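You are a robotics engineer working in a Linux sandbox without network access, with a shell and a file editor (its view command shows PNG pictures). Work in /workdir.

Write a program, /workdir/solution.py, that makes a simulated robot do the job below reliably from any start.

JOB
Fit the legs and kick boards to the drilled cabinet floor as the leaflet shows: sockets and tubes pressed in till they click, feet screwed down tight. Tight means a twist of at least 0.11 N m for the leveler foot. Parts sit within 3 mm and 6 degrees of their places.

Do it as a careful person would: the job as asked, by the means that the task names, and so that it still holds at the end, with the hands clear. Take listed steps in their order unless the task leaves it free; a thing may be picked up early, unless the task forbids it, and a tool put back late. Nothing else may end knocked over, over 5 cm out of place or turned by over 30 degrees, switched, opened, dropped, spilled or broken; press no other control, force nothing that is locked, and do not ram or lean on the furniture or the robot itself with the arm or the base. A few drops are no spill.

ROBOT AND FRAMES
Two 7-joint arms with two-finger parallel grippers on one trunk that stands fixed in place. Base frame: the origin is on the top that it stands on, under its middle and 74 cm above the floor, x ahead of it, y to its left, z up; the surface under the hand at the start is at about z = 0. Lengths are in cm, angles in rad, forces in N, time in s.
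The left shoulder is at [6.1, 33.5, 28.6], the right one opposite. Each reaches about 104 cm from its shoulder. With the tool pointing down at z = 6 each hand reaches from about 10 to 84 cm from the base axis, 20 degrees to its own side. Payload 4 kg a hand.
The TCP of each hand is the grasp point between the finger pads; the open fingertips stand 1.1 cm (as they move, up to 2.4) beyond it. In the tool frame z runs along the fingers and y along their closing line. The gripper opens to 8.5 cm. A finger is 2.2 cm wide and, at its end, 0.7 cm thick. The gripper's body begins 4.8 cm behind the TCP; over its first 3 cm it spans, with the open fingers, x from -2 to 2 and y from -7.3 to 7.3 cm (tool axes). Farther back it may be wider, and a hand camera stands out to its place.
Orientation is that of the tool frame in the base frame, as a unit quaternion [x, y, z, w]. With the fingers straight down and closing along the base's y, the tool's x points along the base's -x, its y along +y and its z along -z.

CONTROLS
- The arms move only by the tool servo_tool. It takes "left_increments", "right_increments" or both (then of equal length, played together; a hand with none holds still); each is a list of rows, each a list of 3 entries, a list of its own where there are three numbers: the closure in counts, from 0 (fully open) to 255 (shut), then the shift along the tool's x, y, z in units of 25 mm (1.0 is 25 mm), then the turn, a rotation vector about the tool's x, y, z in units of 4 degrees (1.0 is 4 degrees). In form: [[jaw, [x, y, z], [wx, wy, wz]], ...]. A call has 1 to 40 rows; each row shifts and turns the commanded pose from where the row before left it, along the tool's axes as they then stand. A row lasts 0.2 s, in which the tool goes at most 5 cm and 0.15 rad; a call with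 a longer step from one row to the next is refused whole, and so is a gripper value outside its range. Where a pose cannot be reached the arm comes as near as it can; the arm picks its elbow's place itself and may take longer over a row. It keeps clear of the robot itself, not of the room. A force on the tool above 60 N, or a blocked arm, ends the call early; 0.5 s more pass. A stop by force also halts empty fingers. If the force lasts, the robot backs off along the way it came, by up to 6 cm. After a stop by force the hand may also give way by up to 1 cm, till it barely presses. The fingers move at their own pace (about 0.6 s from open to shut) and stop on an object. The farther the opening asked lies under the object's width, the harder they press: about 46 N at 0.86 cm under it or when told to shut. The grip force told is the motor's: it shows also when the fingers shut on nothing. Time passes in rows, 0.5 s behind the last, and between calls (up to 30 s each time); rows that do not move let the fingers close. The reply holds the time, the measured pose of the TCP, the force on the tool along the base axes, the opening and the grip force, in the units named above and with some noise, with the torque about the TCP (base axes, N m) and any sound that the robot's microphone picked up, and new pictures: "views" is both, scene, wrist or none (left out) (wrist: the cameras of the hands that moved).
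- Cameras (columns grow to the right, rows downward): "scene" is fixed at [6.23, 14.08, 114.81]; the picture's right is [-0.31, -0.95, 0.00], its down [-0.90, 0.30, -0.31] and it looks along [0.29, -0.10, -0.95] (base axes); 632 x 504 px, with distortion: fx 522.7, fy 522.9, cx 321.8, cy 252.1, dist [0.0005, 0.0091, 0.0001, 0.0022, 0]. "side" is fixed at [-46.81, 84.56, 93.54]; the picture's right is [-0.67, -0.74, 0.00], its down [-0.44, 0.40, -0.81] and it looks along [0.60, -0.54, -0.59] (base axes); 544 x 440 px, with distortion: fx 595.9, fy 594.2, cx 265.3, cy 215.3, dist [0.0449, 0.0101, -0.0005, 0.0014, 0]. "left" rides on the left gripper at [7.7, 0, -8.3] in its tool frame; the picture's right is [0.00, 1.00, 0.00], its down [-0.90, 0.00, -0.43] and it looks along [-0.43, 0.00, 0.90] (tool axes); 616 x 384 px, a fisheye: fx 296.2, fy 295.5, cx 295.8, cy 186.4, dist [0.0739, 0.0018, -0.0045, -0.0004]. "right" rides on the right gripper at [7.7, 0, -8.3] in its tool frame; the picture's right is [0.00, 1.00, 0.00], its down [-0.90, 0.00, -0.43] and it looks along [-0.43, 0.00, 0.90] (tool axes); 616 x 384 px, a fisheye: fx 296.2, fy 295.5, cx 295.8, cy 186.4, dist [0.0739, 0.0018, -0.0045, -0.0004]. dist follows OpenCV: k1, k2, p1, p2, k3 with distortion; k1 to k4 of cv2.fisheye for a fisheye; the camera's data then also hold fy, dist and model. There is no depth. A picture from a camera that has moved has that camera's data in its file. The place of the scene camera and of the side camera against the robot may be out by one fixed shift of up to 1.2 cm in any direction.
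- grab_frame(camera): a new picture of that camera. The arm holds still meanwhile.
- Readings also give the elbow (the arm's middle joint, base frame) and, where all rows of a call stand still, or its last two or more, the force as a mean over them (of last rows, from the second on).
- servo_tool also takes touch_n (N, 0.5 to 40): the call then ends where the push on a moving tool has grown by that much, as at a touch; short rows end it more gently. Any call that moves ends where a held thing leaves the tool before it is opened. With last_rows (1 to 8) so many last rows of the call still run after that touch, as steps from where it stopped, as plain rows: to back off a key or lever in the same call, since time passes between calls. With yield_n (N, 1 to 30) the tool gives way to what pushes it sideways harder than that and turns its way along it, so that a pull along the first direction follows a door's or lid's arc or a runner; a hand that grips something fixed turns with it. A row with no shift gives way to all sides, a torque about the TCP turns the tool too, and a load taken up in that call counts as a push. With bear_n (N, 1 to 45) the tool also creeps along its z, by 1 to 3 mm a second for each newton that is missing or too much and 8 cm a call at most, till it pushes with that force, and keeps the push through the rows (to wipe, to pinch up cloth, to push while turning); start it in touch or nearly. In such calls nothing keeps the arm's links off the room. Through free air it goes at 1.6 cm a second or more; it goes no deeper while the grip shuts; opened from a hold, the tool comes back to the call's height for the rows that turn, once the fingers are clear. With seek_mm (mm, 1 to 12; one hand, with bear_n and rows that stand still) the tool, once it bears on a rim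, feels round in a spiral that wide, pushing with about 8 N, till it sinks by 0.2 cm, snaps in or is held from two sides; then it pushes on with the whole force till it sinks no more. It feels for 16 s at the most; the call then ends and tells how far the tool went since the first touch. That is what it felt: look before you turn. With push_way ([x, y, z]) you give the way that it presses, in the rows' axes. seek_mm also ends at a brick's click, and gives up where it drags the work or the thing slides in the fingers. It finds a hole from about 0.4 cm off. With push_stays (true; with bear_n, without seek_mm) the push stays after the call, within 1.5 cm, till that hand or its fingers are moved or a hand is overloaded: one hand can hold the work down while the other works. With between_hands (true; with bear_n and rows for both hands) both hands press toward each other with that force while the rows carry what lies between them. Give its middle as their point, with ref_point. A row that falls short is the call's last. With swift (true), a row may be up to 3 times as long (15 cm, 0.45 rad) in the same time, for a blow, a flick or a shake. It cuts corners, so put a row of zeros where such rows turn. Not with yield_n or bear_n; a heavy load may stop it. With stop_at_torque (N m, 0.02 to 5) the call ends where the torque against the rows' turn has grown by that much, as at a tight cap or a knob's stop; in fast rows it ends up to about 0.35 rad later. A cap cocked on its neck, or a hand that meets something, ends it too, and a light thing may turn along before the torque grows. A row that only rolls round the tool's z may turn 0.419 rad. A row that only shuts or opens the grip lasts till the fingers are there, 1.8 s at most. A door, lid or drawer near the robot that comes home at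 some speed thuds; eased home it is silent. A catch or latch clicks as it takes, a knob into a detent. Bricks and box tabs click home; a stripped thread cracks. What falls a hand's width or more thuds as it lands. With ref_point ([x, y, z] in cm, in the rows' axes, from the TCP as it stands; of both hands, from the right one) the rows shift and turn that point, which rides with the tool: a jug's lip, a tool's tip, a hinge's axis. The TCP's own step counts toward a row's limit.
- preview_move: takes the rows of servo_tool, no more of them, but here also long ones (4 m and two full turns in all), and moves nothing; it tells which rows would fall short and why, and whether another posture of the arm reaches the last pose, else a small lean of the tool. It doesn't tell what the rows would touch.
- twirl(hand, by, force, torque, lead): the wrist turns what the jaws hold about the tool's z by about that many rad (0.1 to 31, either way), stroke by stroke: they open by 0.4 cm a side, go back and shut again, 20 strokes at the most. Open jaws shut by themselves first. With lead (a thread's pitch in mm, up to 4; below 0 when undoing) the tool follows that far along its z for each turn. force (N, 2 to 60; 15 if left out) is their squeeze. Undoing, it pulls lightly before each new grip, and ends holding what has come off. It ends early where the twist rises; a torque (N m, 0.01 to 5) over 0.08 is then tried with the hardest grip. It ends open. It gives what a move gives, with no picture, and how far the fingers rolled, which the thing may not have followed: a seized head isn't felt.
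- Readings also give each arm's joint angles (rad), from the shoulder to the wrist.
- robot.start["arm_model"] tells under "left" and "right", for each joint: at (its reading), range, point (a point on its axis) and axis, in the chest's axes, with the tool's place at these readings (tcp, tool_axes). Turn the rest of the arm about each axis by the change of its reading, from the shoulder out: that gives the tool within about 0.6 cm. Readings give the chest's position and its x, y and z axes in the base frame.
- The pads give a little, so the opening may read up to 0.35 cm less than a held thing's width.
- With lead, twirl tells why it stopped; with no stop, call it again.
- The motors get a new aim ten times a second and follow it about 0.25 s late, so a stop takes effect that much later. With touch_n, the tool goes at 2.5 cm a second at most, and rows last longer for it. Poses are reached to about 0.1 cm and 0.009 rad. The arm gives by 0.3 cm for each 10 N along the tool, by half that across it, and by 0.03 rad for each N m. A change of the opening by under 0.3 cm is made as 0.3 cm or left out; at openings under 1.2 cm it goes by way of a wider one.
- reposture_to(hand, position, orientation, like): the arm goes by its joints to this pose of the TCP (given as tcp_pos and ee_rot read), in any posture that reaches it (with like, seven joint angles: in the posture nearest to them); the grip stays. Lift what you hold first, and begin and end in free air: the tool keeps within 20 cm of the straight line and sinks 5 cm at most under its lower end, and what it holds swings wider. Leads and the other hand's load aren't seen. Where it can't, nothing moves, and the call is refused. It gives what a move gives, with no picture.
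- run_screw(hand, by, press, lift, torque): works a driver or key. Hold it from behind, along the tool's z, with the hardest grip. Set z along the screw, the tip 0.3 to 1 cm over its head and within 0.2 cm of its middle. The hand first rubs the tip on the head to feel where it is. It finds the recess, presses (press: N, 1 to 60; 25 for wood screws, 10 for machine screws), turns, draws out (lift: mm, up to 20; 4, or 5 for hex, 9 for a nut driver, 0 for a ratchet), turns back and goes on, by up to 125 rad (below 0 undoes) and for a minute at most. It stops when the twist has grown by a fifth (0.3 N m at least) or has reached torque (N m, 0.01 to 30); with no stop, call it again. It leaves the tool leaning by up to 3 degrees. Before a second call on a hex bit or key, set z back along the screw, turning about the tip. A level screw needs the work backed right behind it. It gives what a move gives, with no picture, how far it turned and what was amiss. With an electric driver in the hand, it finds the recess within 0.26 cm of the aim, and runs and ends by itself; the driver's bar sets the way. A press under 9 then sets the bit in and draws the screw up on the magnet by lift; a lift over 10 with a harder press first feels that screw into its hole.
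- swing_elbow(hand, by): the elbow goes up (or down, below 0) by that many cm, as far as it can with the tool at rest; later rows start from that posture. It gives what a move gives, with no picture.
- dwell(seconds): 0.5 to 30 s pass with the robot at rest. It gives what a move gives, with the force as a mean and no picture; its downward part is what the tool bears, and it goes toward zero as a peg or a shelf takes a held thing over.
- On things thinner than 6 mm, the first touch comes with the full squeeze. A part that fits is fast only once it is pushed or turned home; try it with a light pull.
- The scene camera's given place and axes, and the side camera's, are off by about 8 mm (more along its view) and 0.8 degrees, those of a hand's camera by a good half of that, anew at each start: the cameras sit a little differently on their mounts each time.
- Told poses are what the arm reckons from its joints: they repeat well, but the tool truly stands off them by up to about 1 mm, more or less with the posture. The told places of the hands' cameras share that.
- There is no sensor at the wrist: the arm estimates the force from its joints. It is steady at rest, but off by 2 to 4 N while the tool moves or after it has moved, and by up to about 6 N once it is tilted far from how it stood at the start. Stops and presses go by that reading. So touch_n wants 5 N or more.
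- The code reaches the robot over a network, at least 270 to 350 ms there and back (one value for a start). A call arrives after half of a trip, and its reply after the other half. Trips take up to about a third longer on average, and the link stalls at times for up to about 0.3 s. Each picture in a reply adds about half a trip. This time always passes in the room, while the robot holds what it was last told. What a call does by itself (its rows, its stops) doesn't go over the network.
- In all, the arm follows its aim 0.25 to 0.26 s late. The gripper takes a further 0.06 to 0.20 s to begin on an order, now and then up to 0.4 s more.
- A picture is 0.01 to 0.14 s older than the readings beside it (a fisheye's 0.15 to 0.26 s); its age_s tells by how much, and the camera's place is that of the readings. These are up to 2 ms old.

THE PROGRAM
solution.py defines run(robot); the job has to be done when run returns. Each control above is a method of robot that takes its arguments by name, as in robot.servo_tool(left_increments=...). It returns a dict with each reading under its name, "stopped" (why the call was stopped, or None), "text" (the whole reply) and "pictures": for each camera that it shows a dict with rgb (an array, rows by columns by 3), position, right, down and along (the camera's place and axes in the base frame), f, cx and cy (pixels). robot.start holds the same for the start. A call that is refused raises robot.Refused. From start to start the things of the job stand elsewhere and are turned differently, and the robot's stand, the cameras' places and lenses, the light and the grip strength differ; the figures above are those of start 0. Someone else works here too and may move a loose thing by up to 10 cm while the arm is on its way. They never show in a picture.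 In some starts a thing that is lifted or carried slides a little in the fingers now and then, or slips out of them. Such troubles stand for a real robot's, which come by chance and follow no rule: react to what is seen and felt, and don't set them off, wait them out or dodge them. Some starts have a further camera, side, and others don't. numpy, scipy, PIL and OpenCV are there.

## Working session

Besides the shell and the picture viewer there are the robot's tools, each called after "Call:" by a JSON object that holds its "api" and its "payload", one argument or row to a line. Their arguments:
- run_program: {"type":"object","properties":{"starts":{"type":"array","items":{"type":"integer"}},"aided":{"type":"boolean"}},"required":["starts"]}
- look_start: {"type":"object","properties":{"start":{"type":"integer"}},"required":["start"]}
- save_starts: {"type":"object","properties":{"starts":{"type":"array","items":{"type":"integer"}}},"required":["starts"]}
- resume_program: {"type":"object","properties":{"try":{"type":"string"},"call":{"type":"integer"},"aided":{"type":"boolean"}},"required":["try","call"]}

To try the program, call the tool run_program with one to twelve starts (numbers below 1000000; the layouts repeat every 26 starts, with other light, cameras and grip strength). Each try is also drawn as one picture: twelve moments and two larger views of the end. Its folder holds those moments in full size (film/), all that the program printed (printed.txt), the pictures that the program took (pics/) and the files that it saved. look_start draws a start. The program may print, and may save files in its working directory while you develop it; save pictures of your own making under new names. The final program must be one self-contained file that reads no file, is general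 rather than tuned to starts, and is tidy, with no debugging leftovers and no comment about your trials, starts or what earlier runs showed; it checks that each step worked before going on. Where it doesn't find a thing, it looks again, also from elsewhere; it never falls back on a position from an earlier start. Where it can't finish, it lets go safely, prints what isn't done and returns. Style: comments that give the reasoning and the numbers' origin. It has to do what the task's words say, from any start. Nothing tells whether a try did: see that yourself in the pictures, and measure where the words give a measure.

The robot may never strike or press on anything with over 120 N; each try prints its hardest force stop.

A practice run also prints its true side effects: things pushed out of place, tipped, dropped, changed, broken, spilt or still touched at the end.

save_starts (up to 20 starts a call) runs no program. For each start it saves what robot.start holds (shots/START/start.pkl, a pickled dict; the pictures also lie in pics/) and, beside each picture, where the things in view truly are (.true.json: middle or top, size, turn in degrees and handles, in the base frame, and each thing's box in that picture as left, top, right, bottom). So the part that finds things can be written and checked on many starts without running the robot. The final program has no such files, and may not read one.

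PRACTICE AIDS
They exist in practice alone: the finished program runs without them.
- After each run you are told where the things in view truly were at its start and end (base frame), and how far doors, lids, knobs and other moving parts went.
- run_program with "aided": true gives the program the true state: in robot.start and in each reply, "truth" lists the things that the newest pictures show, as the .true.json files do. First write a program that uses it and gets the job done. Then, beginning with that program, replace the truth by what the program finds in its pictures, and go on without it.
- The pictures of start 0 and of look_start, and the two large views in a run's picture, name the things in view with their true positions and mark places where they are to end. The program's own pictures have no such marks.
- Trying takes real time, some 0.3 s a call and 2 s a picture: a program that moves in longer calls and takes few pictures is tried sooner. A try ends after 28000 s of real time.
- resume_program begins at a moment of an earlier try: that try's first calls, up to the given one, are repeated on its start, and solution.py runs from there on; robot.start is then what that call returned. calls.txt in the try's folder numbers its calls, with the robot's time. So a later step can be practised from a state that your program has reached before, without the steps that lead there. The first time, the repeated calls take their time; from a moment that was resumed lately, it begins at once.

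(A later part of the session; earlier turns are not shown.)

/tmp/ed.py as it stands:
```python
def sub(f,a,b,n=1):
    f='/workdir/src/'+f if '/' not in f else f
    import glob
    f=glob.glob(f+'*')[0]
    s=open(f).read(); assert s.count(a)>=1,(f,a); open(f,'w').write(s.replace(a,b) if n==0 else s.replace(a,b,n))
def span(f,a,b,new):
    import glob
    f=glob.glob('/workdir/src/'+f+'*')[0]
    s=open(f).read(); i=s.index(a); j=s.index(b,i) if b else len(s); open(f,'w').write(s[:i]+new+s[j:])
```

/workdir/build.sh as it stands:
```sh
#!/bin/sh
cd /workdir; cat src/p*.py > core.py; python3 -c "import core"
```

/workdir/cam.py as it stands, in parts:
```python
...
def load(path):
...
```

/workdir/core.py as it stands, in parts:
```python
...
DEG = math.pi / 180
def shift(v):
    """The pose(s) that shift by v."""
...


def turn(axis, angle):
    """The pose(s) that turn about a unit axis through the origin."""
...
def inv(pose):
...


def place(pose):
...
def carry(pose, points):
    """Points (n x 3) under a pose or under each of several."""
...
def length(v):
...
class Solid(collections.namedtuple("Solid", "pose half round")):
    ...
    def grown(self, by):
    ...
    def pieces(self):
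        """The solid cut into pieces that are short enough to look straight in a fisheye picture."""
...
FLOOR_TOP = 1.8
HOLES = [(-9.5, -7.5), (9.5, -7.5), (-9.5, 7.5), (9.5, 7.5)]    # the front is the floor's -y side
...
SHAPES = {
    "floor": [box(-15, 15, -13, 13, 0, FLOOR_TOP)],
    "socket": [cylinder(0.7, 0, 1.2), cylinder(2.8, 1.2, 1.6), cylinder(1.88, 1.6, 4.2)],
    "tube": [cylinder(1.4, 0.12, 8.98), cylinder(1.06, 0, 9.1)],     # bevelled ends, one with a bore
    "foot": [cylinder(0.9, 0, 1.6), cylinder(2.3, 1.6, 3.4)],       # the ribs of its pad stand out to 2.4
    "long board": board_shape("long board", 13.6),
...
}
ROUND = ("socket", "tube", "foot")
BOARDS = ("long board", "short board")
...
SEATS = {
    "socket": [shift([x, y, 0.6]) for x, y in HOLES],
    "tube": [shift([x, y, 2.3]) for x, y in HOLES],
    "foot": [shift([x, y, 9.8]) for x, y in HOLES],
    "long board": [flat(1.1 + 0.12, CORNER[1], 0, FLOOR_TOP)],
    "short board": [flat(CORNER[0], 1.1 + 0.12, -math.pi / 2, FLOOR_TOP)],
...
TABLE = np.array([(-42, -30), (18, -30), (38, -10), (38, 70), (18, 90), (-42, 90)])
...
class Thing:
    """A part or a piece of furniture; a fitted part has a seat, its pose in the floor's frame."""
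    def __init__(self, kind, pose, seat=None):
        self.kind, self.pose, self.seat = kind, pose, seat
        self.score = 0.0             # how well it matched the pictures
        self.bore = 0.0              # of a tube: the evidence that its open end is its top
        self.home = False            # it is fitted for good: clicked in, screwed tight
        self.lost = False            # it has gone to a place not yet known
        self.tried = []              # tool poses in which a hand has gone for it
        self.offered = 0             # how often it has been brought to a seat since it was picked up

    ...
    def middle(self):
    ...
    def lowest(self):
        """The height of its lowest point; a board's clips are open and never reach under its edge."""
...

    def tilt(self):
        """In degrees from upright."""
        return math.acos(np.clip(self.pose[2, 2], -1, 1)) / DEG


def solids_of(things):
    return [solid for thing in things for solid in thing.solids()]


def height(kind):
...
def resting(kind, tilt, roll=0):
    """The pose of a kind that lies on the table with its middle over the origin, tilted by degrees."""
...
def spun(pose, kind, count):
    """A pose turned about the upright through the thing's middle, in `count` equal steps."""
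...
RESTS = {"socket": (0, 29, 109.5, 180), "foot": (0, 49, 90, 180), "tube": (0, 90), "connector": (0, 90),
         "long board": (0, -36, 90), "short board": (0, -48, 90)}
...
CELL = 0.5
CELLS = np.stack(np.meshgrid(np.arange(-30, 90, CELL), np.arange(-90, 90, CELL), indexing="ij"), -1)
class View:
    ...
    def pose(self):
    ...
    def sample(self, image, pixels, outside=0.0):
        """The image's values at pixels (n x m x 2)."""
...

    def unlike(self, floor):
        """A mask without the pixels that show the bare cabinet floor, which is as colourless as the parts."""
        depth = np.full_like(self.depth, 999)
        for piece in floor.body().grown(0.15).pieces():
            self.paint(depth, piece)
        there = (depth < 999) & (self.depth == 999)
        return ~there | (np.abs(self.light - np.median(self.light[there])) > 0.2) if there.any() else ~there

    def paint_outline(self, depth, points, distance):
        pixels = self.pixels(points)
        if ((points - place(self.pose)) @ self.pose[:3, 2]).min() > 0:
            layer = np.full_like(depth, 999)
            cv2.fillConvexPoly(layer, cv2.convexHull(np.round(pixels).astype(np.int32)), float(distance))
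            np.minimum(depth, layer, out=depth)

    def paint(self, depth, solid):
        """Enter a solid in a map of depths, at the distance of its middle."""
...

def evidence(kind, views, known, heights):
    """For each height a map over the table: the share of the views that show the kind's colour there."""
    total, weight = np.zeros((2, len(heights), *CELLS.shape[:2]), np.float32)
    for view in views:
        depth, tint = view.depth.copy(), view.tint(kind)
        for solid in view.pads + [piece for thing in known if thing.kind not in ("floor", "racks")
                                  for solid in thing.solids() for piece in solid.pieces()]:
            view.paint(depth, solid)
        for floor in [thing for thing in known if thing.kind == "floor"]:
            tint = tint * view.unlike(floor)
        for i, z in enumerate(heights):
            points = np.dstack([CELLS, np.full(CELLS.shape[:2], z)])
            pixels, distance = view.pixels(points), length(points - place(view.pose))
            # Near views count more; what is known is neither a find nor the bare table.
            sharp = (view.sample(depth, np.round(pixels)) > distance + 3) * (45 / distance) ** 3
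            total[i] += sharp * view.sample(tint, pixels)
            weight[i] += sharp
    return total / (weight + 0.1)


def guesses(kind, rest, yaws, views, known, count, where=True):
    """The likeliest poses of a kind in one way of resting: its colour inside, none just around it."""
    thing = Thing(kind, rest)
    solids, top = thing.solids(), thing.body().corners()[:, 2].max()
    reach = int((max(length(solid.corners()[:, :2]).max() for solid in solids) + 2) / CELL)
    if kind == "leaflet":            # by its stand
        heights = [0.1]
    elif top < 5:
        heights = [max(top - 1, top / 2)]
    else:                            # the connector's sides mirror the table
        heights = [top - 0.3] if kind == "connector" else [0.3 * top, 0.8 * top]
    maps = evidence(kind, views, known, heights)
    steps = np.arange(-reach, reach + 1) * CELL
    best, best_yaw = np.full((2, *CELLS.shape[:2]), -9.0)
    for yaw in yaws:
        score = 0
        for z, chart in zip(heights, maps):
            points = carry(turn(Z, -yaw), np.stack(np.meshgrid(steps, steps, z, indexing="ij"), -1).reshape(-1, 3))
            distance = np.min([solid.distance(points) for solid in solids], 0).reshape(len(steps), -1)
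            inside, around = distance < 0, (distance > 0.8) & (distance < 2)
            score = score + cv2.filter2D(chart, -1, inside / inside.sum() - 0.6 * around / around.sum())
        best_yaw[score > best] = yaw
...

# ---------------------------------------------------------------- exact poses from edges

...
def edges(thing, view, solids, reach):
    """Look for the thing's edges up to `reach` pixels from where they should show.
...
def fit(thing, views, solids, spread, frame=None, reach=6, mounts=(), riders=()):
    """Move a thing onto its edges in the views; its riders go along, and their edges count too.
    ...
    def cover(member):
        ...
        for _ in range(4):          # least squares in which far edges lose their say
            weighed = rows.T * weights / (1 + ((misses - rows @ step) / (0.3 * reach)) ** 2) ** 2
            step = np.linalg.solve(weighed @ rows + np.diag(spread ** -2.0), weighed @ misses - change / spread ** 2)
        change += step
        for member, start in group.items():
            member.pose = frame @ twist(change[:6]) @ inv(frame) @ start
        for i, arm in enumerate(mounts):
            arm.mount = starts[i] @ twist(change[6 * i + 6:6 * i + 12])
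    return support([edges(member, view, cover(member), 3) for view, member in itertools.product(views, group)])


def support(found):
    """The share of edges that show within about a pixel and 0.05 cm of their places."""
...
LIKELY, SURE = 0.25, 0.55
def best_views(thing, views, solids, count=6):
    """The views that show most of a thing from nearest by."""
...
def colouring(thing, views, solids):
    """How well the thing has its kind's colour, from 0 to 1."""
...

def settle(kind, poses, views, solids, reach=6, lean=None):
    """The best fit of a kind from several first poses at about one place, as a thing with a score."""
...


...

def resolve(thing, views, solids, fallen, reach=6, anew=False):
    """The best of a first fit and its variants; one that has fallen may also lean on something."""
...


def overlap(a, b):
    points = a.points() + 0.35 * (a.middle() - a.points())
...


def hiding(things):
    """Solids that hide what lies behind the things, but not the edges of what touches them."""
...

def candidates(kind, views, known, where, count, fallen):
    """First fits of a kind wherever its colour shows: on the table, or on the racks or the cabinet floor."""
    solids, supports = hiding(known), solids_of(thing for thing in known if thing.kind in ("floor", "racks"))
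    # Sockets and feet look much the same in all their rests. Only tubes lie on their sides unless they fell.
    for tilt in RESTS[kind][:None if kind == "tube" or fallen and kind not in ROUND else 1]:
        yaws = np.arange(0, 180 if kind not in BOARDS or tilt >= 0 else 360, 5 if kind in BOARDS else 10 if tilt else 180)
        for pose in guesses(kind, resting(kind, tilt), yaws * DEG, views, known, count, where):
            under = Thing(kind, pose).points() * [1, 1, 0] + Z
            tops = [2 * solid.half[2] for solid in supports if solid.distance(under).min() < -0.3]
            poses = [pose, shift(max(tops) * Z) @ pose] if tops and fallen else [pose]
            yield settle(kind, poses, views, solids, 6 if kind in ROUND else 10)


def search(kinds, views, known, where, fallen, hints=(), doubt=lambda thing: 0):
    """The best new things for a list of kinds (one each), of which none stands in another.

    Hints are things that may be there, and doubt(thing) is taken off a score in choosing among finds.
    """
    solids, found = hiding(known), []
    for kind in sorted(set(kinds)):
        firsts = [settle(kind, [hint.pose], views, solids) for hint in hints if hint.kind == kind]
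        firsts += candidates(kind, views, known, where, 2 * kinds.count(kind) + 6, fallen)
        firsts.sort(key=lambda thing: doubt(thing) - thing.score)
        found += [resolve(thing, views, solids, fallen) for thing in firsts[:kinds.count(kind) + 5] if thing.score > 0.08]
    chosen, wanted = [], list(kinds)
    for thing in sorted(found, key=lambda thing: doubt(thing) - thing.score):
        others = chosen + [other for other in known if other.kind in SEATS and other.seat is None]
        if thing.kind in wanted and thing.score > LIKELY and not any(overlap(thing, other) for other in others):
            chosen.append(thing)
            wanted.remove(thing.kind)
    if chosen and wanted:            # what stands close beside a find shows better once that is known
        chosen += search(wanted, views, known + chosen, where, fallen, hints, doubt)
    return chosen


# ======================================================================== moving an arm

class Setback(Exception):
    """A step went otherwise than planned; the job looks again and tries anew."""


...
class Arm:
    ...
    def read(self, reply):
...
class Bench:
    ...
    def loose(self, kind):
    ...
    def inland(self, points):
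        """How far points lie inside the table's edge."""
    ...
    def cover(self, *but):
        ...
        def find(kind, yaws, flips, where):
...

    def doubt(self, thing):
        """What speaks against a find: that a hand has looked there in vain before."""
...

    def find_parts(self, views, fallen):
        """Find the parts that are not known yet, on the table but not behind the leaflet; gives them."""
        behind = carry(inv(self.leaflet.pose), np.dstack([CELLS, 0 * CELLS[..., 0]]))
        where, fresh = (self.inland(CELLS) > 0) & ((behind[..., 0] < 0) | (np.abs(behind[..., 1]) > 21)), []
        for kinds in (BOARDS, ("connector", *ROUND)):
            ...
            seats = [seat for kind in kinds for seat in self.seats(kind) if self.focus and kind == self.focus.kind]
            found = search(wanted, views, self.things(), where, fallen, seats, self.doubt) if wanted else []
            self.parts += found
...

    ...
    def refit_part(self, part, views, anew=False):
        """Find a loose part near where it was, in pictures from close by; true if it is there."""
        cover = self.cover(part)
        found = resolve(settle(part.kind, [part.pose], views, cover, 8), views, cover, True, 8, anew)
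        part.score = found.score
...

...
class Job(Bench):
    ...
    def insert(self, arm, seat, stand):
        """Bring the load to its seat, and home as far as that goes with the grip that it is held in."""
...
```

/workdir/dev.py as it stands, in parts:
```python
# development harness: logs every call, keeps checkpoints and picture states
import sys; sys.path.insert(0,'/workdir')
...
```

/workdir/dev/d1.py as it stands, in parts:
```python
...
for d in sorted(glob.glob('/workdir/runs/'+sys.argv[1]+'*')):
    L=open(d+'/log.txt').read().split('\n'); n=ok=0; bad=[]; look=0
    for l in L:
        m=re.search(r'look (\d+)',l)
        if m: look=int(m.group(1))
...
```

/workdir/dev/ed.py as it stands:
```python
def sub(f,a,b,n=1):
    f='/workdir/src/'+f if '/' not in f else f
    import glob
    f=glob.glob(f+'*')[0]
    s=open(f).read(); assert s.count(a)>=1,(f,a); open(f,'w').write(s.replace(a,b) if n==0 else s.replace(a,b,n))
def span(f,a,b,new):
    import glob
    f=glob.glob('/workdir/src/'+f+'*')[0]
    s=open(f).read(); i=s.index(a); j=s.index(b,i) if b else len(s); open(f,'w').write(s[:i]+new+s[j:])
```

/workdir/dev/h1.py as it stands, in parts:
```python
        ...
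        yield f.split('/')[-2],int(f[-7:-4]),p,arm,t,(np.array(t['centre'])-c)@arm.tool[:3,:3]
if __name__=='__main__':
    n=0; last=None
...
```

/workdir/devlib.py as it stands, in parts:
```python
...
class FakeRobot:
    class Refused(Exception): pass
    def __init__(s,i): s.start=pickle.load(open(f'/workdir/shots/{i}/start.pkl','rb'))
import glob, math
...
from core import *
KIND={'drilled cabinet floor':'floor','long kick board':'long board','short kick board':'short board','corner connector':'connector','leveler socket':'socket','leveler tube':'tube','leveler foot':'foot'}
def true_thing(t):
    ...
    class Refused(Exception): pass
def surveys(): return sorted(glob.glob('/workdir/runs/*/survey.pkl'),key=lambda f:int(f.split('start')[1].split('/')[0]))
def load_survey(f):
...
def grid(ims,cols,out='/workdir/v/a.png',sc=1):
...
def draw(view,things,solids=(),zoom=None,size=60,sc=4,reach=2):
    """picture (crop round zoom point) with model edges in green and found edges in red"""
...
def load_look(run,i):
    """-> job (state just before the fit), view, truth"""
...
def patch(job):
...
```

```bash
cd /workdir && cat > dev/dropset.py <<'EOF'
# the drop dataset: one case per DROP: state at the first look of the review, views, truth of the dropped part
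import sys,re; sys.path.insert(0,'/workdir')
from devlib import *
def cases(prefix='021'):
    out=[]
    for d in sorted(glob.glob('/workdir/runs/'+prefix+'*')):
        cur=None
        for l in open(d+'/log.txt'):
            m=re.search(r'DROP ([a-z ]+) from \[(.*?)\]',l) or re.search(r'SETBACK a ([a-z ]+) has slipped()',l)
            if m and not(cur and not cur['looks']): cur=dict(run=d.split('/')[-1],kind=m.group(1),looks=[],studies=[]); out.append(cur)
            if 'checkpoint' in l or '> finish' in l: cur=None
            m=re.search(r'look (\d+)',l)
            if m and cur: cur['looks'].append(int(m.group(1)))
            m=re.search(r'studied (\d) \w+ ([a-z ]+) \[(.*?)\]',l)
            if m and cur: cur['studies'].append((m.group(2),np.array(m.group(3).split(),float),cur['looks'][-int(m.group(1)):]))
    return [c for c in out if c['looks']]
def centre(p):
    if p.kind in BOARDS: return place(p.pose@shift([0,2.35,4.5]))
    if p.kind=='connector': return place(p.pose@shift([.4,.4,4.5]))
    return p.middle()
def truth_of(c):
    """the true entry of the dropped part: the one of its kind that moved most from before the drop"""
    d='/workdir/runs/'+c['run']; seen=[]
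    job=patch(pickle.loads(pickle.load(open(f"{d}/look{c['looks'][0]:03d}.pkl",'rb'))['state']))
    for k in c['looks']:
        seen+=[t for t in pickle.load(open(f'{d}/look{k:03d}.pkl','rb'))['truth'] if KIND.get(t['name'])==c['kind']]
    known=[centre(p) for p in job.parts if p.kind==c['kind']]
    seen=[t for t in seen if all(length(k-t['centre'])>2.5 for k in known)]
    return min(seen,key=lambda t:length((job.focus.middle()-t['centre'])[:2])) if seen else None, job
if __name__=='__main__':
    for i,c in enumerate(cases(*sys.argv[1:])):
        t,job=truth_of(c)
        print(i,c['run'][9:],c['looks'][0],len(c['looks']),c['kind'][:4],t and '%.0f z%.1f t%d'%(length((job.focus.middle()-t['centre'])[:2]),t['centre'][2],t['tilt']),end=' | ')
EOF
python3 dev/dropset.py
```

```text
0 0 15 6 sock 2 z2.3 t0 | 1 0 22 5 foot 10 z1.7 t180 | 2 0 28 6 tube 0 z3.2 t90 | 3 0 35 30 conn 7 z3.1 t90 | 4 0 66 6 sock 0 z2.3 t0 | 5 0 75 22 sock 1 z2.1 t29 | 6 0 98 28 foot 7 z2.5 t153 | 7 0 127 24 tube 1 z1.4 t90 | 8 0 152 31 long 2 z4.6 t87 | 9 0 184 25 sock 0 z3.9 t0 | 10 0 210 20 foot 17 z1.7 t49 | 11 13 31 17 foot 1 z2.5 t153 | 12 13 49 6 tube 0 z3.2 t90 | 13 13 56 28 conn 7 z3.0 t90 | 14 13 85 23 sock 0 z3.9 t0 | 15 13 109 17 foot 3 z3.5 t49 | 16 13 127 6 shor 5 z3.7 t87 | 17 13 134 6 sock 1 z2.1 t29 | 18 13 142 6 tube 0 z3.2 t90 | 19 13 149 32 long 6 z4.3 t38 | 20 13 182 6 sock 4 z4.0 t30 | 21 13 189 6 foot 10 z1.7 t180 | 22 16 15 6 sock 0 z2.3 t0 | 23 16 22 6 foot 7 z3.5 t180 | 24 16 29 6 tube 1 z1.4 t90 | 25 16 36 6 conn 10 z1.3 t90 | 26 16 43 6 sock 0 z2.1 t0 | 27 16 50 6 foot 12 z1.7 t180 | 28 16 57 6 shor 2 z6.3 t0 | 29 16 64 6 sock 0 z2.3 t0 | 30 16 71 6 foot 14 z1.7 t180 | 31 16 78 6 tube 0 z1.4 t90 | 32 16 85 6 long 2 z4.5 t0 | 33 16 92 6 sock 2 z2.1 t29 | 34 16 99 17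 foot 6 z2.5 t152 | 35 2 15 6 sock 0 z3.9 t0 | 36 2 22 17 foot 9 z1.7 t180 | 37 2 40 22 tube 1 z4.7 t17 | 38 2 63 20 conn 7 z1.3 t90 | 39 2 84 6 sock 0 z2.1 t0 | 40 2 91 9 foot 7 z1.7 t180 | 41 2 101 6 shor 2 z6.3 t0 | 42 2 108 6 sock 0 z3.9 t0 | 43 2 115 6 foot 9 z2.4 t90 | 44 2 151 9 long 2 z4.5 t0 | 45 2 161 6 sock 0 z2.1 t0 | 46 2 168 6 foot 10 z1.7 t49 | 47 7 15 6 sock 2 z2.1 t29 | 48 7 22 6 foot 14 z1.7 t49 | 49 7 29 6 tube 0 z3.2 t90 | 50 7 36 30 conn 1 z4.5 t0 | 51 7 67 6 sock 0 z2.3 t0 | 52 7 74 6 foot 7 z1.7 t180 | 53 7 81 6 shor 3 z4.5 t0 | 54 7 88 25 sock 11 z2.5 t108 | 55 7 114 25 foot 13 z2.6 t147 | 56 7 140 23 tube 0 z3.2 t90 | 57 7 164 19 long 4 z3.3 t25 | 58 7 185 17 foot 0 z3.5 t0 | 59 9 14 6 sock 0 z2.1 t0 | 60 9 21 17 foot 8 z2.3 t161 | 61 9 39 6 tube 0 z6.4 t0 | 62 9 46 6 conn 11 z1.3 t90 | 63 9 53 14 sock 5 z3.9 t29 | 64 9 72 6 shor 5 z4.5 t0 | 65 9 79 6 sock 2 z2.1 t29 | 66 9 86 16 foot 12 z1.7 t180 | 67 9 103 6 tube 0 z3.2 t90 | 68 9 110 6 long 2 z4.5 t0 | 69 9 117 6 sock 0 z2.3 t0 | 70 9 124 6 foot 5 z3.5 t180 | 
```

```bash
cd /workdir && cat > /tmp/t16.py <<'EOF'
import sys; sys.path.insert(0,'/workdir/dev')
from dropset import *
C=cases(); ims=[]
for i in map(int,sys.argv[1:]):
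    c=C[i]; t,job=truth_of(c)
    for k in c['looks'][:3]:
        j,v,_=load_look(c['run'],k); ims.append(draw(v,[],zoom=t['centre'],size=60,sc=2))
grid(ims,6)
EOF
python3 /tmp/t16.py 3 13 50 54 34 23 37 57
```

```text
(no output)
```

View /workdir/v/a.png

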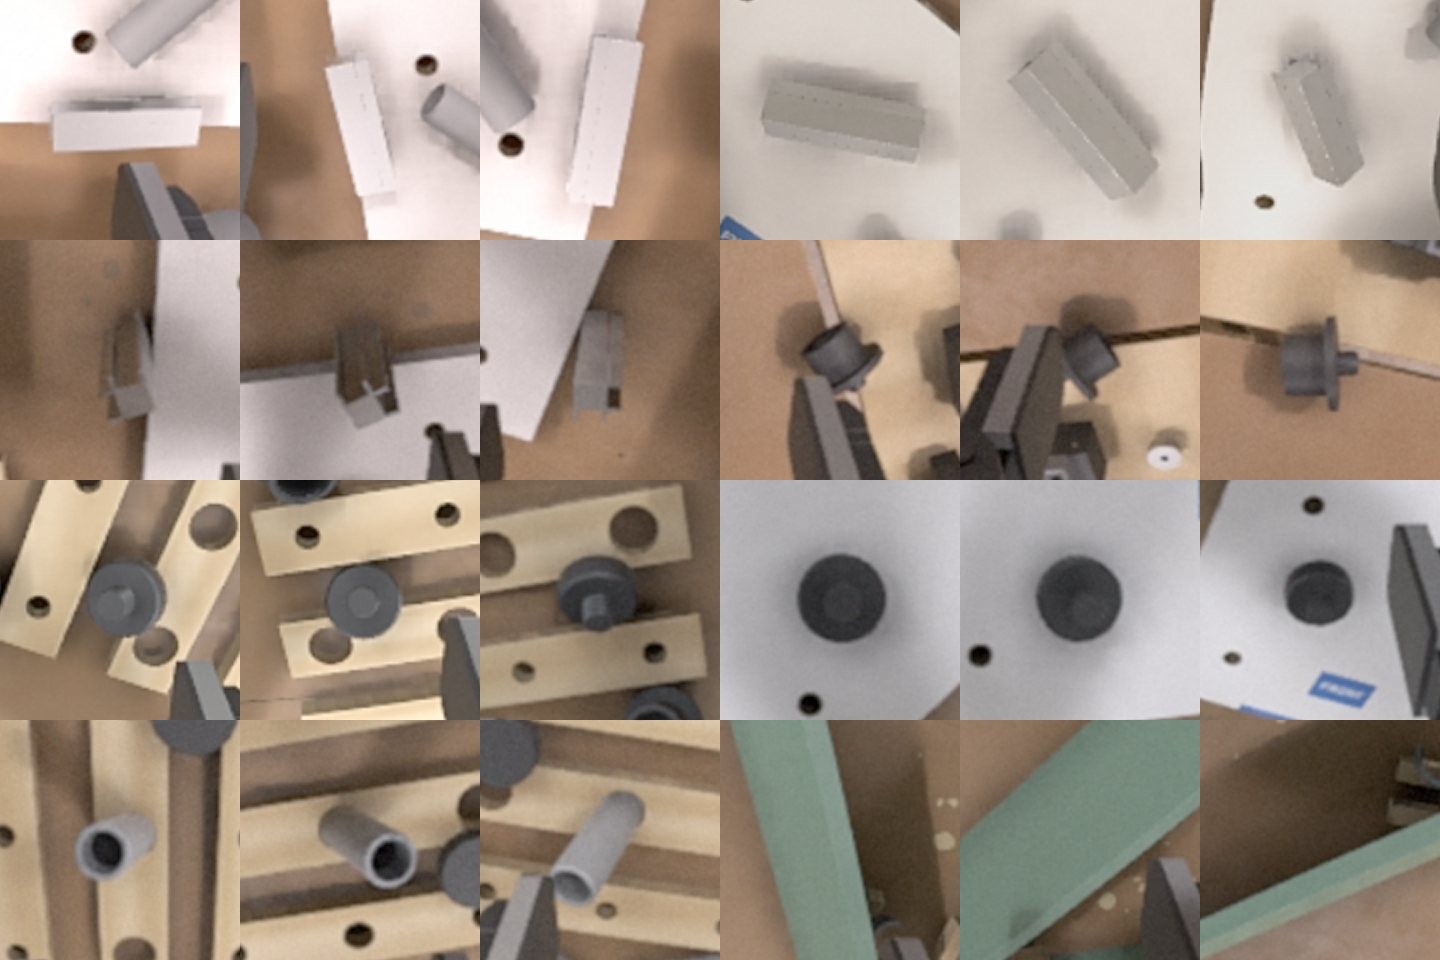

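```bash
cd /workdir && cat > /tmp/e.py <<'EOF'
exec(open('/workdir/dev/ed.py').read())
sub('p1','''ROUND = ("socket", "tube", "foot")''','''# The holes in them, as x, y and radius.
BORES = {"floor": [(x, y, 0.75) for x, y in HOLES], "socket": [(0, 0, 1.5)], "tube": [(0, 0, 1.0)],
         "racks": [(x, y, radius) for x in (-12.9, -4.3, 4.3, 12.9) for y, radius in ((8, 0.8), (0, 1.7), (-7.5, 1.0))]}
ROUND = ("socket", "tube", "foot")''')
sub('p1','''        self.score = 0.0             # how well it matched the pictures
''','''        self.score = 0.0             # how well it matched the pictures ...
        self.seen = 0.0              # ... and on how many points of its edges that rests
''')
sub('p1','''    def tilt(self):
        """In degrees from upright."""
        return math.acos(np.clip(self.pose[2, 2], -1, 1)) / DEG
''','''    def tilt(self):
        """In degrees from upright."""
        return math.acos(np.clip(self.pose[2, 2], -1, 1)) / DEG

    def merit(self):
        """Ranks fits: further edges raise it if they show at least half as well as the rest."""
        return self.score * math.sqrt(self.seen)
''')
span('p3','    def unlike(self, floor):','    def paint_outline(','''    def covered(self, solids):
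        """A mask of the pixels that the solids would fill."""
        depth = np.full_like(self.depth, 999)
        for solid in solids:
            for piece in solid.grown(0.15).pieces():
                self.paint(depth, piece)
        return depth < 999

    def plain(self, known):
        """A mask of the pixels that have only the table, the racks or the cabinet floor to show.

        Elsewhere the robot, other things and the room have all colours and edges.
        """
        plain = (self.depth == 999) & ~self.covered(self.pads + solids_of(
            thing for thing in known if thing.kind not in ("floor", "racks")))
        for racks in [thing for thing in known if thing.kind == "racks"]:
            rim = np.linspace(TABLE, np.roll(TABLE, -1, 0), 20, axis=1).reshape(-1, 2)
            rim = self.pixels(carry(racks.pose, np.c_[rim - 4 * Y[:2] * (rim[:, 1:] < -29), 0 * rim[:, 0]]))
            plain &= cv2.fillPoly(np.zeros(plain.shape, np.uint8), [np.round(rim).astype(np.int32)], 1) > 0
        return plain

''')
span('p3','def evidence(','def guesses(','''def chart(view, plain, z):
    """The pixels of the table's cells at a height, and their weights: near views count more."""
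    points = np.dstack([CELLS, np.full(CELLS.shape[:2], z)])
    pixels = view.pixels(points).astype(np.float32)
    return pixels, view.sample(plain.astype(np.float32), pixels) * (45 / length(points - place(view.pose))) ** 3


def evidence(kind, views, known, heights):
    """For each height a map over the table: the share of the views that show the kind's colour there."""
    total, weight = np.zeros((2, len(heights), *CELLS.shape[:2]), np.float32)
    for view in views:
        plain, tint = view.plain(known), view.tint(kind)
        # The cabinet floor is as colourless as the parts. All are darker than it but the connector.
        floor = plain & view.covered(solids_of(thing for thing in known if thing.kind == "floor"))
        if kind == "connector":
            plain &= ~floor
        elif floor.any():
            tint = tint * (~floor | (view.light < np.median(view.light[floor]) - 0.2))
        for i, z in enumerate(heights):
            pixels, sharp = chart(view, plain, z)
            total[i] += sharp * view.sample(tint, pixels)
            weight[i] += sharp
    return total / (weight + 0.3)


def peaks(scores, poses, least, count, spacing):
    """The best places in maps over the table, one map for each of the poses; gives those poses shifted there."""
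    best, which, found = scores.max(0), scores.argmax(0), []
    while len(found) < count and best.max() > least:
        cell = np.unravel_index(best.argmax(), best.shape)
        found.append(shift([*CELLS[cell], 0]) @ poses[which[cell]])
        best[length(CELLS - CELLS[cell]) < spacing] = least
    return found


''')
span('p3','    best, best_yaw = np.full((2,','# ---------------------------------------------------------------- exact poses','''    scores = np.zeros((len(yaws), *CELLS.shape[:2]), np.float32)
    for (score, yaw), (z, shares) in itertools.product(zip(scores, yaws), zip(heights, maps)):
        points = carry(turn(Z, -yaw), np.stack(np.meshgrid(steps, steps, z, indexing="ij"), -1).reshape(-1, 3))
        distance = np.min([solid.distance(points) for solid in solids], 0).reshape(len(steps), -1)
        inside, around = distance < 0, (distance > 0.8) & (distance < 2)
        score += where * cv2.filter2D(shares, -1, inside / inside.sum() - 0.6 * around / around.sum())
    return peaks(scores, turn(Z, yaws) @ rest, 0.2 * len(heights), count, max(3, 0.4 * reach * CELL))


def shapes(rest, views, known, count, where):
    """The likeliest poses of the connector in one way of resting, by the four edges of its upper face alone."""
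    corners = np.vstack([solid.corners() for solid in Thing("connector", rest).solids()])
    low, high = corners.min(0), corners.max(0)
    total, weight = np.zeros((*CELLS.shape[:2], 2), np.float32), 0.3
    for view in views:               # edges as vectors of twice their angle, in pictures four times finer than the cells
        pixels, sharp = chart(view, view.plain(known), high[2])
        image = view.sample(np.log(view.rgb.mean(2) + 25), cv2.resize(pixels, None, fx=4, fy=4))
        slope = np.dot(np.dstack(np.gradient(cv2.GaussianBlur(image, (0, 0), 1))), [1, 1j])
        edge = slope ** 2 / (np.abs(slope) ** 2 + 0.015 ** 2)
        total += sharp[..., None] * cv2.resize(np.dstack([edge.real, edge.imag]), None, fx=0.25, fy=0.25,
                                               interpolation=cv2.INTER_AREA)
        weight = weight + sharp[..., None]
    steps = np.arange(-12, 13) * CELL
    yaws, scores, half = np.arange(0, 180, 7.5) * DEG, [], (high - low)[:2] / 2 - 0.1
    for yaw in yaws:
        local = np.stack(np.meshgrid(steps, steps, indexing="ij"), -1) @ turn(Z, yaw)[:2, :2]
        aligned, sides = (total / weight) @ [math.cos(2 * yaw), math.sin(2 * yaw)], []
        for axis, sign in itertools.product((0, 1), (-1, 1)):
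            side = np.exp(-((local[..., axis] - sign * half[axis]) / 0.35) ** 2) * (np.abs(local[..., 1 - axis]) < half[1 - axis])
            sides.append(cv2.filter2D(aligned, -1, (1 - 2 * axis) * side / side.sum()).clip(0))
        scores.append(where * np.prod(sides, 0) ** 0.25)
    return peaks(np.array(scores), turn(Z, yaws) @ shift(-(low + high) / 2 * [1, 1, 0]) @ rest, 0.1, count, 3)


''')
sub('p3','''    return support([edges(member, view, cover(member), 3) for view, member in itertools.product(views, group)])
''','''    found = [edges(member, view, cover(member), 3) for view, member in itertools.product(views, group)]
    thing.seen = sum(np.minimum(length(f.pull) / 10, 1).sum() for f in found)      # far edges tell less
    return support(found)
''')
span('p3','def settle(','def overlap(','''def footing(thing, known):
    """How well a thing rests on the table and on others, neither sunk into them nor afloat, from 0 to 1."""
    points, gap = thing.points(), thing.lowest()
    for other in known:
        local = carry(inv(other.pose), points)
        for x, y, radius in BORES.get(other.kind, ()):
            local = local[np.hypot(local[:, 0] - x, local[:, 1] - y) > radius + 0.5]
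        for solid in SHAPES[other.kind][:1 if other.kind in BOARDS else None]:       # clips are open rings
            gap = solid.distance(local).min(initial=gap)
    if thing.kind in BOARDS:
        gap = min(thing.lowest(), 0)
    return math.exp(-(max(-gap - 0.35, gap - 0.6, 0) / 0.5) ** 2)


def settle(kind, poses, views, known, reach=6, lean=None):
    """The best fit of a kind from several first poses at about one place, as a thing with a score."""
    things, solids = [Thing(kind, pose) for pose in poses], hiding(known)
    views = best_views(things[0], views, solids)
    # Sockets and feet wobble on their narrow ends by up to 6 degrees.
    lean = lean or {"socket": 0.06, "foot": 0.06, "tube": 0.015}.get(kind, 0)
    for thing in things if views else ():
        match = fit(thing, views, solids, [1, 1, 0.05 + lean * (1 + 8 * lean), lean, lean, 0.3], reach=reach)
        thing.score = match * colouring(thing, views, solids) * footing(thing, known)
    return max(things, key=Thing.merit)


def variants(thing):
    """Poses at a thing's place, and on the same ground, that look much alike in a coarse search."""
    kind = thing.kind
    if kind in ("socket", "foot"):
        ground = shift([*thing.middle()[:2], thing.lowest() * (thing.lowest() > 0.6)])
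        return [pose for tilt in RESTS[kind] for pose in spun(ground @ resting(kind, tilt), kind, 6 if tilt % 180 else 1)]
    if kind == "connector":          # turned about the middle of its outline, or about its core
        angles = np.arange(0, 360, 30 if thing.tilt() < 45 else 90) * DEG
        return [*(thing.pose @ shift([0.4, 0.4, 0]) @ turn(Z, angles) @ shift([-0.4, -0.4, 0])),
                *(thing.pose @ turn(Z, np.arange(1, 4) * math.pi / 2))]
    return spun(thing.pose, kind, 2 if kind in BOARDS else 1)


def tumbles(thing):
    """Poses in which a fallen thing may lean on something: any for the stubby ones, else those near its own."""
    if thing.kind in ("socket", "foot"):         # about the middle of the collar or the pad
        bulk = shift(2.45 * Z)
        return [shift(place(thing.pose @ bulk)) @ turn(Z, spin) @ turn(Y, tilt * DEG) @ inv(bulk)
                for tilt, count in ((0, 1), (30, 6), (55, 8), (85, 8), (115, 8), (150, 6), (180, 1))
                for spin in np.arange(count) * 2 * math.pi / count]
    middle = shift(height(thing.kind) / 2 * Z)
    return [thing.pose] + [thing.pose @ middle @ turn(axis, sign * 18 * DEG) @ inv(middle)
                           for axis in (X, Y) for sign in (-1, 1)]


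def resolve(thing, views, known, fallen, reach=6):
    """The best of a first fit and its variants; it takes two views to tell how one that has fallen leans."""
    def better(poses, margin, reach, lean=None):
        return max(thing, settle(thing.kind, poses, views, known, reach, lean),
                   key=lambda find: find.merit() * (margin if find is thing else 1))

    # The connector is nearly square, and its best variant may itself be only a step toward the right one.
    for _ in range(2 if thing.kind == "connector" else 1 if fallen or thing.score < SURE else 0):
        thing = better(variants(thing), 1.05, reach)
    for _ in range(2 if fallen and len(views) > 1 else 0):
        before, thing = thing, better(tumbles(thing), 1.15, 10, 0.25)
        if thing is before:
            break
    return thing


''')
span('p3','def candidates(',None,'''def candidates(kind, views, known, where, count, fallen):
    """First fits of a kind wherever it seems to show: on the table, or on the racks or the cabinet floor."""
    supports = solids_of(thing for thing in known if thing.kind in ("floor", "racks"))
    # Sockets and feet look much the same in all their rests. Only tubes lie on their sides unless they fell.
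    for tilt in RESTS[kind][:None if kind == "tube" or fallen and kind not in ROUND else 1]:
        rest = resting(kind, tilt)
        yaws = np.arange(0, 180 if kind not in BOARDS or tilt >= 0 else 360, 5 if kind in BOARDS else 10 if tilt else 180)
        for pose in guesses(kind, rest, yaws * DEG, views, known, count, where):
            poses, under = [pose], Thing(kind, pose).points() * [1, 1, 0] + Z
            if fallen:
                poses += [shift(top * Z) @ pose for top in {2 * solid.half[2] for solid in supports
                                                            if solid.distance(under).min() < -0.3}]
            if fallen and kind == "foot":        # most often it comes to lie on its sole
                poses += [pose @ shift(height(kind) * Z) @ turn(Y, math.pi) for pose in poses]
            yield settle(kind, poses, views, known, 6 if kind in ROUND else 10)
        for ground in (0, FLOOR_TOP) if fallen and kind == "connector" else ():
            for pose in shapes(shift(ground * Z) @ rest, views, known, count // 2, where):
                yield settle(kind, variants(Thing(kind, pose)), views, known)


def search(kinds, views, known, where, fallen, hints=(), odds=lambda thing: 1):
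    """The best new things for a list of kinds (one each), of which none stands in another.

    Hints are things that may be there; odds(thing) weighs a find's merit by what else is known.
    """
    def ranked(things):
        return sorted(things, key=lambda thing: -thing.merit() * odds(thing))

    found = []
    for kind in sorted(set(kinds)):
        firsts = [settle(kind, [hint.pose], views, known) for hint in hints if hint.kind == kind]
        firsts += candidates(kind, views, known, where, 2 * kinds.count(kind) + 6, fallen)
        found += [resolve(thing, views, known, fallen) for thing in ranked(firsts)[:kinds.count(kind) + 4] if thing.score > 0.05]
    chosen, wanted = [], list(kinds)
    for thing in ranked(found):
        others = chosen + [other for other in known if other.kind in SEATS and other.seat is None]
        if thing.kind in wanted and thing.score > LIKELY and not any(overlap(thing, other) for other in others):
            chosen.append(thing)
            wanted.remove(thing.kind)
    if chosen and wanted:            # what stands close beside a find shows better once that is known
        chosen += search(wanted, views, known + chosen, where, fallen, hints, odds)
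    return chosen
''')
span('p6','    def doubt(self, thing):','    def find_parts(','''    def odds(self, thing):
        """What speaks against a find: that a hand has looked there in vain before."""
        return 0.6 ** sum(miss.kind == thing.kind and length(miss.middle() - thing.middle()) < 2 for miss in self.misses)

''')
sub('p6','self.doubt)','self.odds)')
sub('p6','(self.inland(CELLS) > 0) &','(self.inland(CELLS) > -3) &')
sub('p6','''        cover = self.cover(part)
        found = resolve(settle(part.kind, [part.pose], views, cover, 8), views, cover, True, 8, anew)''','''        known = self.things(part)
        found = resolve(settle(part.kind, [part.pose], views, known, 8), views, known, fallen, 8)''')
sub('p6','anew=False','fallen=False')
EOF
python3 /tmp/e.py; ./build.sh; cat > dev/d2.py <<'EOF'
# offline: fallen finder on the drop dataset
import sys,os; os.environ['OMP_NUM_THREADS']='1'; sys.path.insert(0,'/workdir/dev')
from dropset import *
import time, multiprocessing as mp
cv2.setNumThreads(1)
def prepare(c):
    t,job=truth_of(c)
    if t is None: return None,None,None
    views=[load_look(c['run'],k)[1] for k in c['looks'][:3]]
    alltruth=[u for k in range(max(0,c['looks'][0]-30),c['looks'][-1]+1) for u in pickle.load(open(f"/workdir/runs/{c['run']}/look{k:03d}.pkl",'rb'))['truth']]
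    job.parts=[p for p in job.parts if any(KIND.get(u['name'])==p.kind and length(centre(p)-u['centre'])<2.5 for u in alltruth)]
    return t,job,views
def err(p,t):
    dt=abs(p.tilt()-t['tilt'])
    if p.kind in('tube','connector'): dt=min(dt,abs(180-p.tilt()-t['tilt']))
    return length(centre(p)-t['centre']),dt
def one(i):
    c=C[i]; t0=time.process_time(); t,job,views=prepare(c); kind=c['kind']
    if t is None: return i,'no truth',0,0,0
    seats=job.seats; n=len(job.loose(kind)); job.seats=lambda k:(seats(k)*9)[:len(job.loose(k))+(k==kind)]
    found=job.find_parts(views,True); out='%s t%d z%.1f: '%(kind,t['tilt'],t['centre'][2])
    if not found: return i,out+'NONE',0,0,time.process_time()-t0
    p=found[0]; d,dt=err(p,t); out+='first d %.1f tilt %.0f sc %.2f'%(d,p.tilt(),p.score); good=d<.5 and dt<8; sc=p.score
    S=[s for s in c['studies'] if length(s[1]-t['centre'])<4]
    if S and d<4:
        job.refit_part(p,[load_look(c['run'],k)[1] for k in S[0][2]],True); d,dt=err(p,t); good=d<.5 and dt<8; sc=p.score
        out+=' | study d %.1f tilt %.0f sc %.2f'%(d,p.tilt(),p.score)
    return i,out,good,sc,time.process_time()-t0
if __name__=='__main__':
    pre=[a for a in sys.argv[1:] if a[0]=='0' and len(a)>2] or ['021']; C=[c for p in pre for c in cases(p)]
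    which=[int(a) for a in sys.argv[1:] if a not in pre] or range(len(C))
    with mp.Pool(2) as P: R=P.map(one,which,1)
    for i,out,good,sc,t in R:
        if not good or sc<.45 or len(R)<15: print(i,'ok ' if good else 'BAD',out)
    print(sum(r[2] for r in R),'of',len(R),'cpu mean %.1f max %.1f'%(np.mean([r[4] for r in R]),max(r[4] for r in R)))
EOF
time python3 dev/d2.py
```

```text
3 BAD connector t90 z3.1: first d 0.7 tilt 89 sc 0.38
9 ok  socket t0 z3.9: first d 0.1 tilt 0 sc 0.46 | study d 0.0 tilt 1 sc 0.34
13 ok  connector t90 z3.0: first d 0.4 tilt 90 sc 0.31
19 BAD long board t38 z4.3: NONE
37 BAD tube t17 z4.7: first d 30.5 tilt 30 sc 0.30
63 BAD socket t29 z3.9: first d 3.5 tilt 28 sc 0.56 | study d 3.6 tilt 29 sc 0.62
67 of 71 cpu mean 11.4 max 26.0
real	8m49.694s
user	13m29.436s
sys	0m3.210s
```

```bash
cd /workdir; cat > /tmp/t17.py <<'EOF'
import sys; sys.path.insert(0,'/workdir/dev')
from d2 import *
C=cases(); ims=[]
for i in (3,9,19,37,63):
    c=C[i]; t,job,views=prepare(c); kind=c['kind']; known=job.things()
    S=[s for s in c['studies'] if length(s[1]-t['centre'])<4]
    fs=sorted(candidates(kind,views,known,job.inland(CELLS)>-3,8,True),key=lambda f:length(centre(f)-t['centre']))[:2]
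    for f in fs:
        r=resolve(f,views,known,True); V=best_views(r,views,hiding(known))
        print(i,kind,t['centre'],t['tilt'],'cand d %.1f tilt %.0f sc %.2f'%(err(f,t)[0],f.tilt(),f.score),'-> d %.1f tilt %.0f sc %.2f col %.2f foot %.2f'%(err(r,t)[0],r.tilt(),r.score,colouring(r,V,hiding(known)),footing(r,known)))
    r=resolve(fs[0],views,known,True) if fs else None
    if i==9: views=[load_look(c['run'],k)[1] for k in S[0][2]]; print(colouring(r,views,hiding(known)))
    ims+=[draw(v,[r] if r else [],hiding(known),zoom=t['centre'],size=120 if kind in BOARDS else 60,sc=1 if kind in BOARDS else 2) for v in views]
    if i==63: print([[u['centre'] for u in load_look(c['run'],k)[2] if 'socket' in u['name'] and u['centre'][2]>3] for k in c['looks'][:6]])
grid(ims,6)
EOF
python3 /tmp/t17.py
```

```text
3 connector [14.4, 9.6, 3.1] 90 cand d 0.1 tilt 90 sc 0.45 -> d 0.1 tilt 90 sc 0.45 col 1.00 foot 1.00
3 connector [14.4, 9.6, 3.1] 90 cand d 1.9 tilt 90 sc 0.23 -> d 0.7 tilt 89 sc 0.38 col 1.00 foot 1.00
9 socket [24.6, -7.1, 3.9] 0 cand d 0.1 tilt 6 sc 0.36 -> d 0.1 tilt 0 sc 0.46 col 0.65 foot 1.00
9 socket [24.6, -7.1, 3.9] 0 cand d 2.3 tilt 1 sc 0.06 -> d 1.1 tilt 43 sc 0.19 col 0.65 foot 1.00
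0.54393244
19 long board [39.2, -17.3, 4.3] 38 cand d 0.1 tilt 36 sc 0.28 -> d 0.1 tilt 37 sc 0.34 col 0.50 foot 1.00
19 long board [39.2, -17.3, 4.3] 38 cand d 1.1 tilt 90 sc 0.04 -> d 0.4 tilt 71 sc 0.09 col 0.50 foot 0.89
37 tube [34.1, -27.1, 4.7] 17 cand d 1.4 tilt 0 sc 0.14 -> d 0.0 tilt 17 sc 0.54 col 0.76 foot 1.00
37 tube [34.1, -27.1, 4.7] 17 cand d 22.6 tilt 0 sc 0.15 -> d 22.8 tilt 18 sc 0.24 col 0.88 foot 0.88
63 socket [24.1, 29.9, 3.9] 29 cand d 1.7 tilt 0 sc 0.12 -> d 1.9 tilt 57 sc 0.28 col 0.92 foot 1.00
63 socket [24.1, 29.9, 3.9] 29 cand d 3.6 tilt 4 sc 0.37 -> d 3.5 tilt 28 sc 0.56 col 0.95 foot 1.00
[[[24.1, 29.9, 3.9]], [[22.1, 32.7, 3.9]], [[22.1, 32.7, 3.9]], [[22.1, 32.7, 3.9]], [[22.1, 32.7, 3.9]], [[22.1, 32.7, 3.9]]]
```

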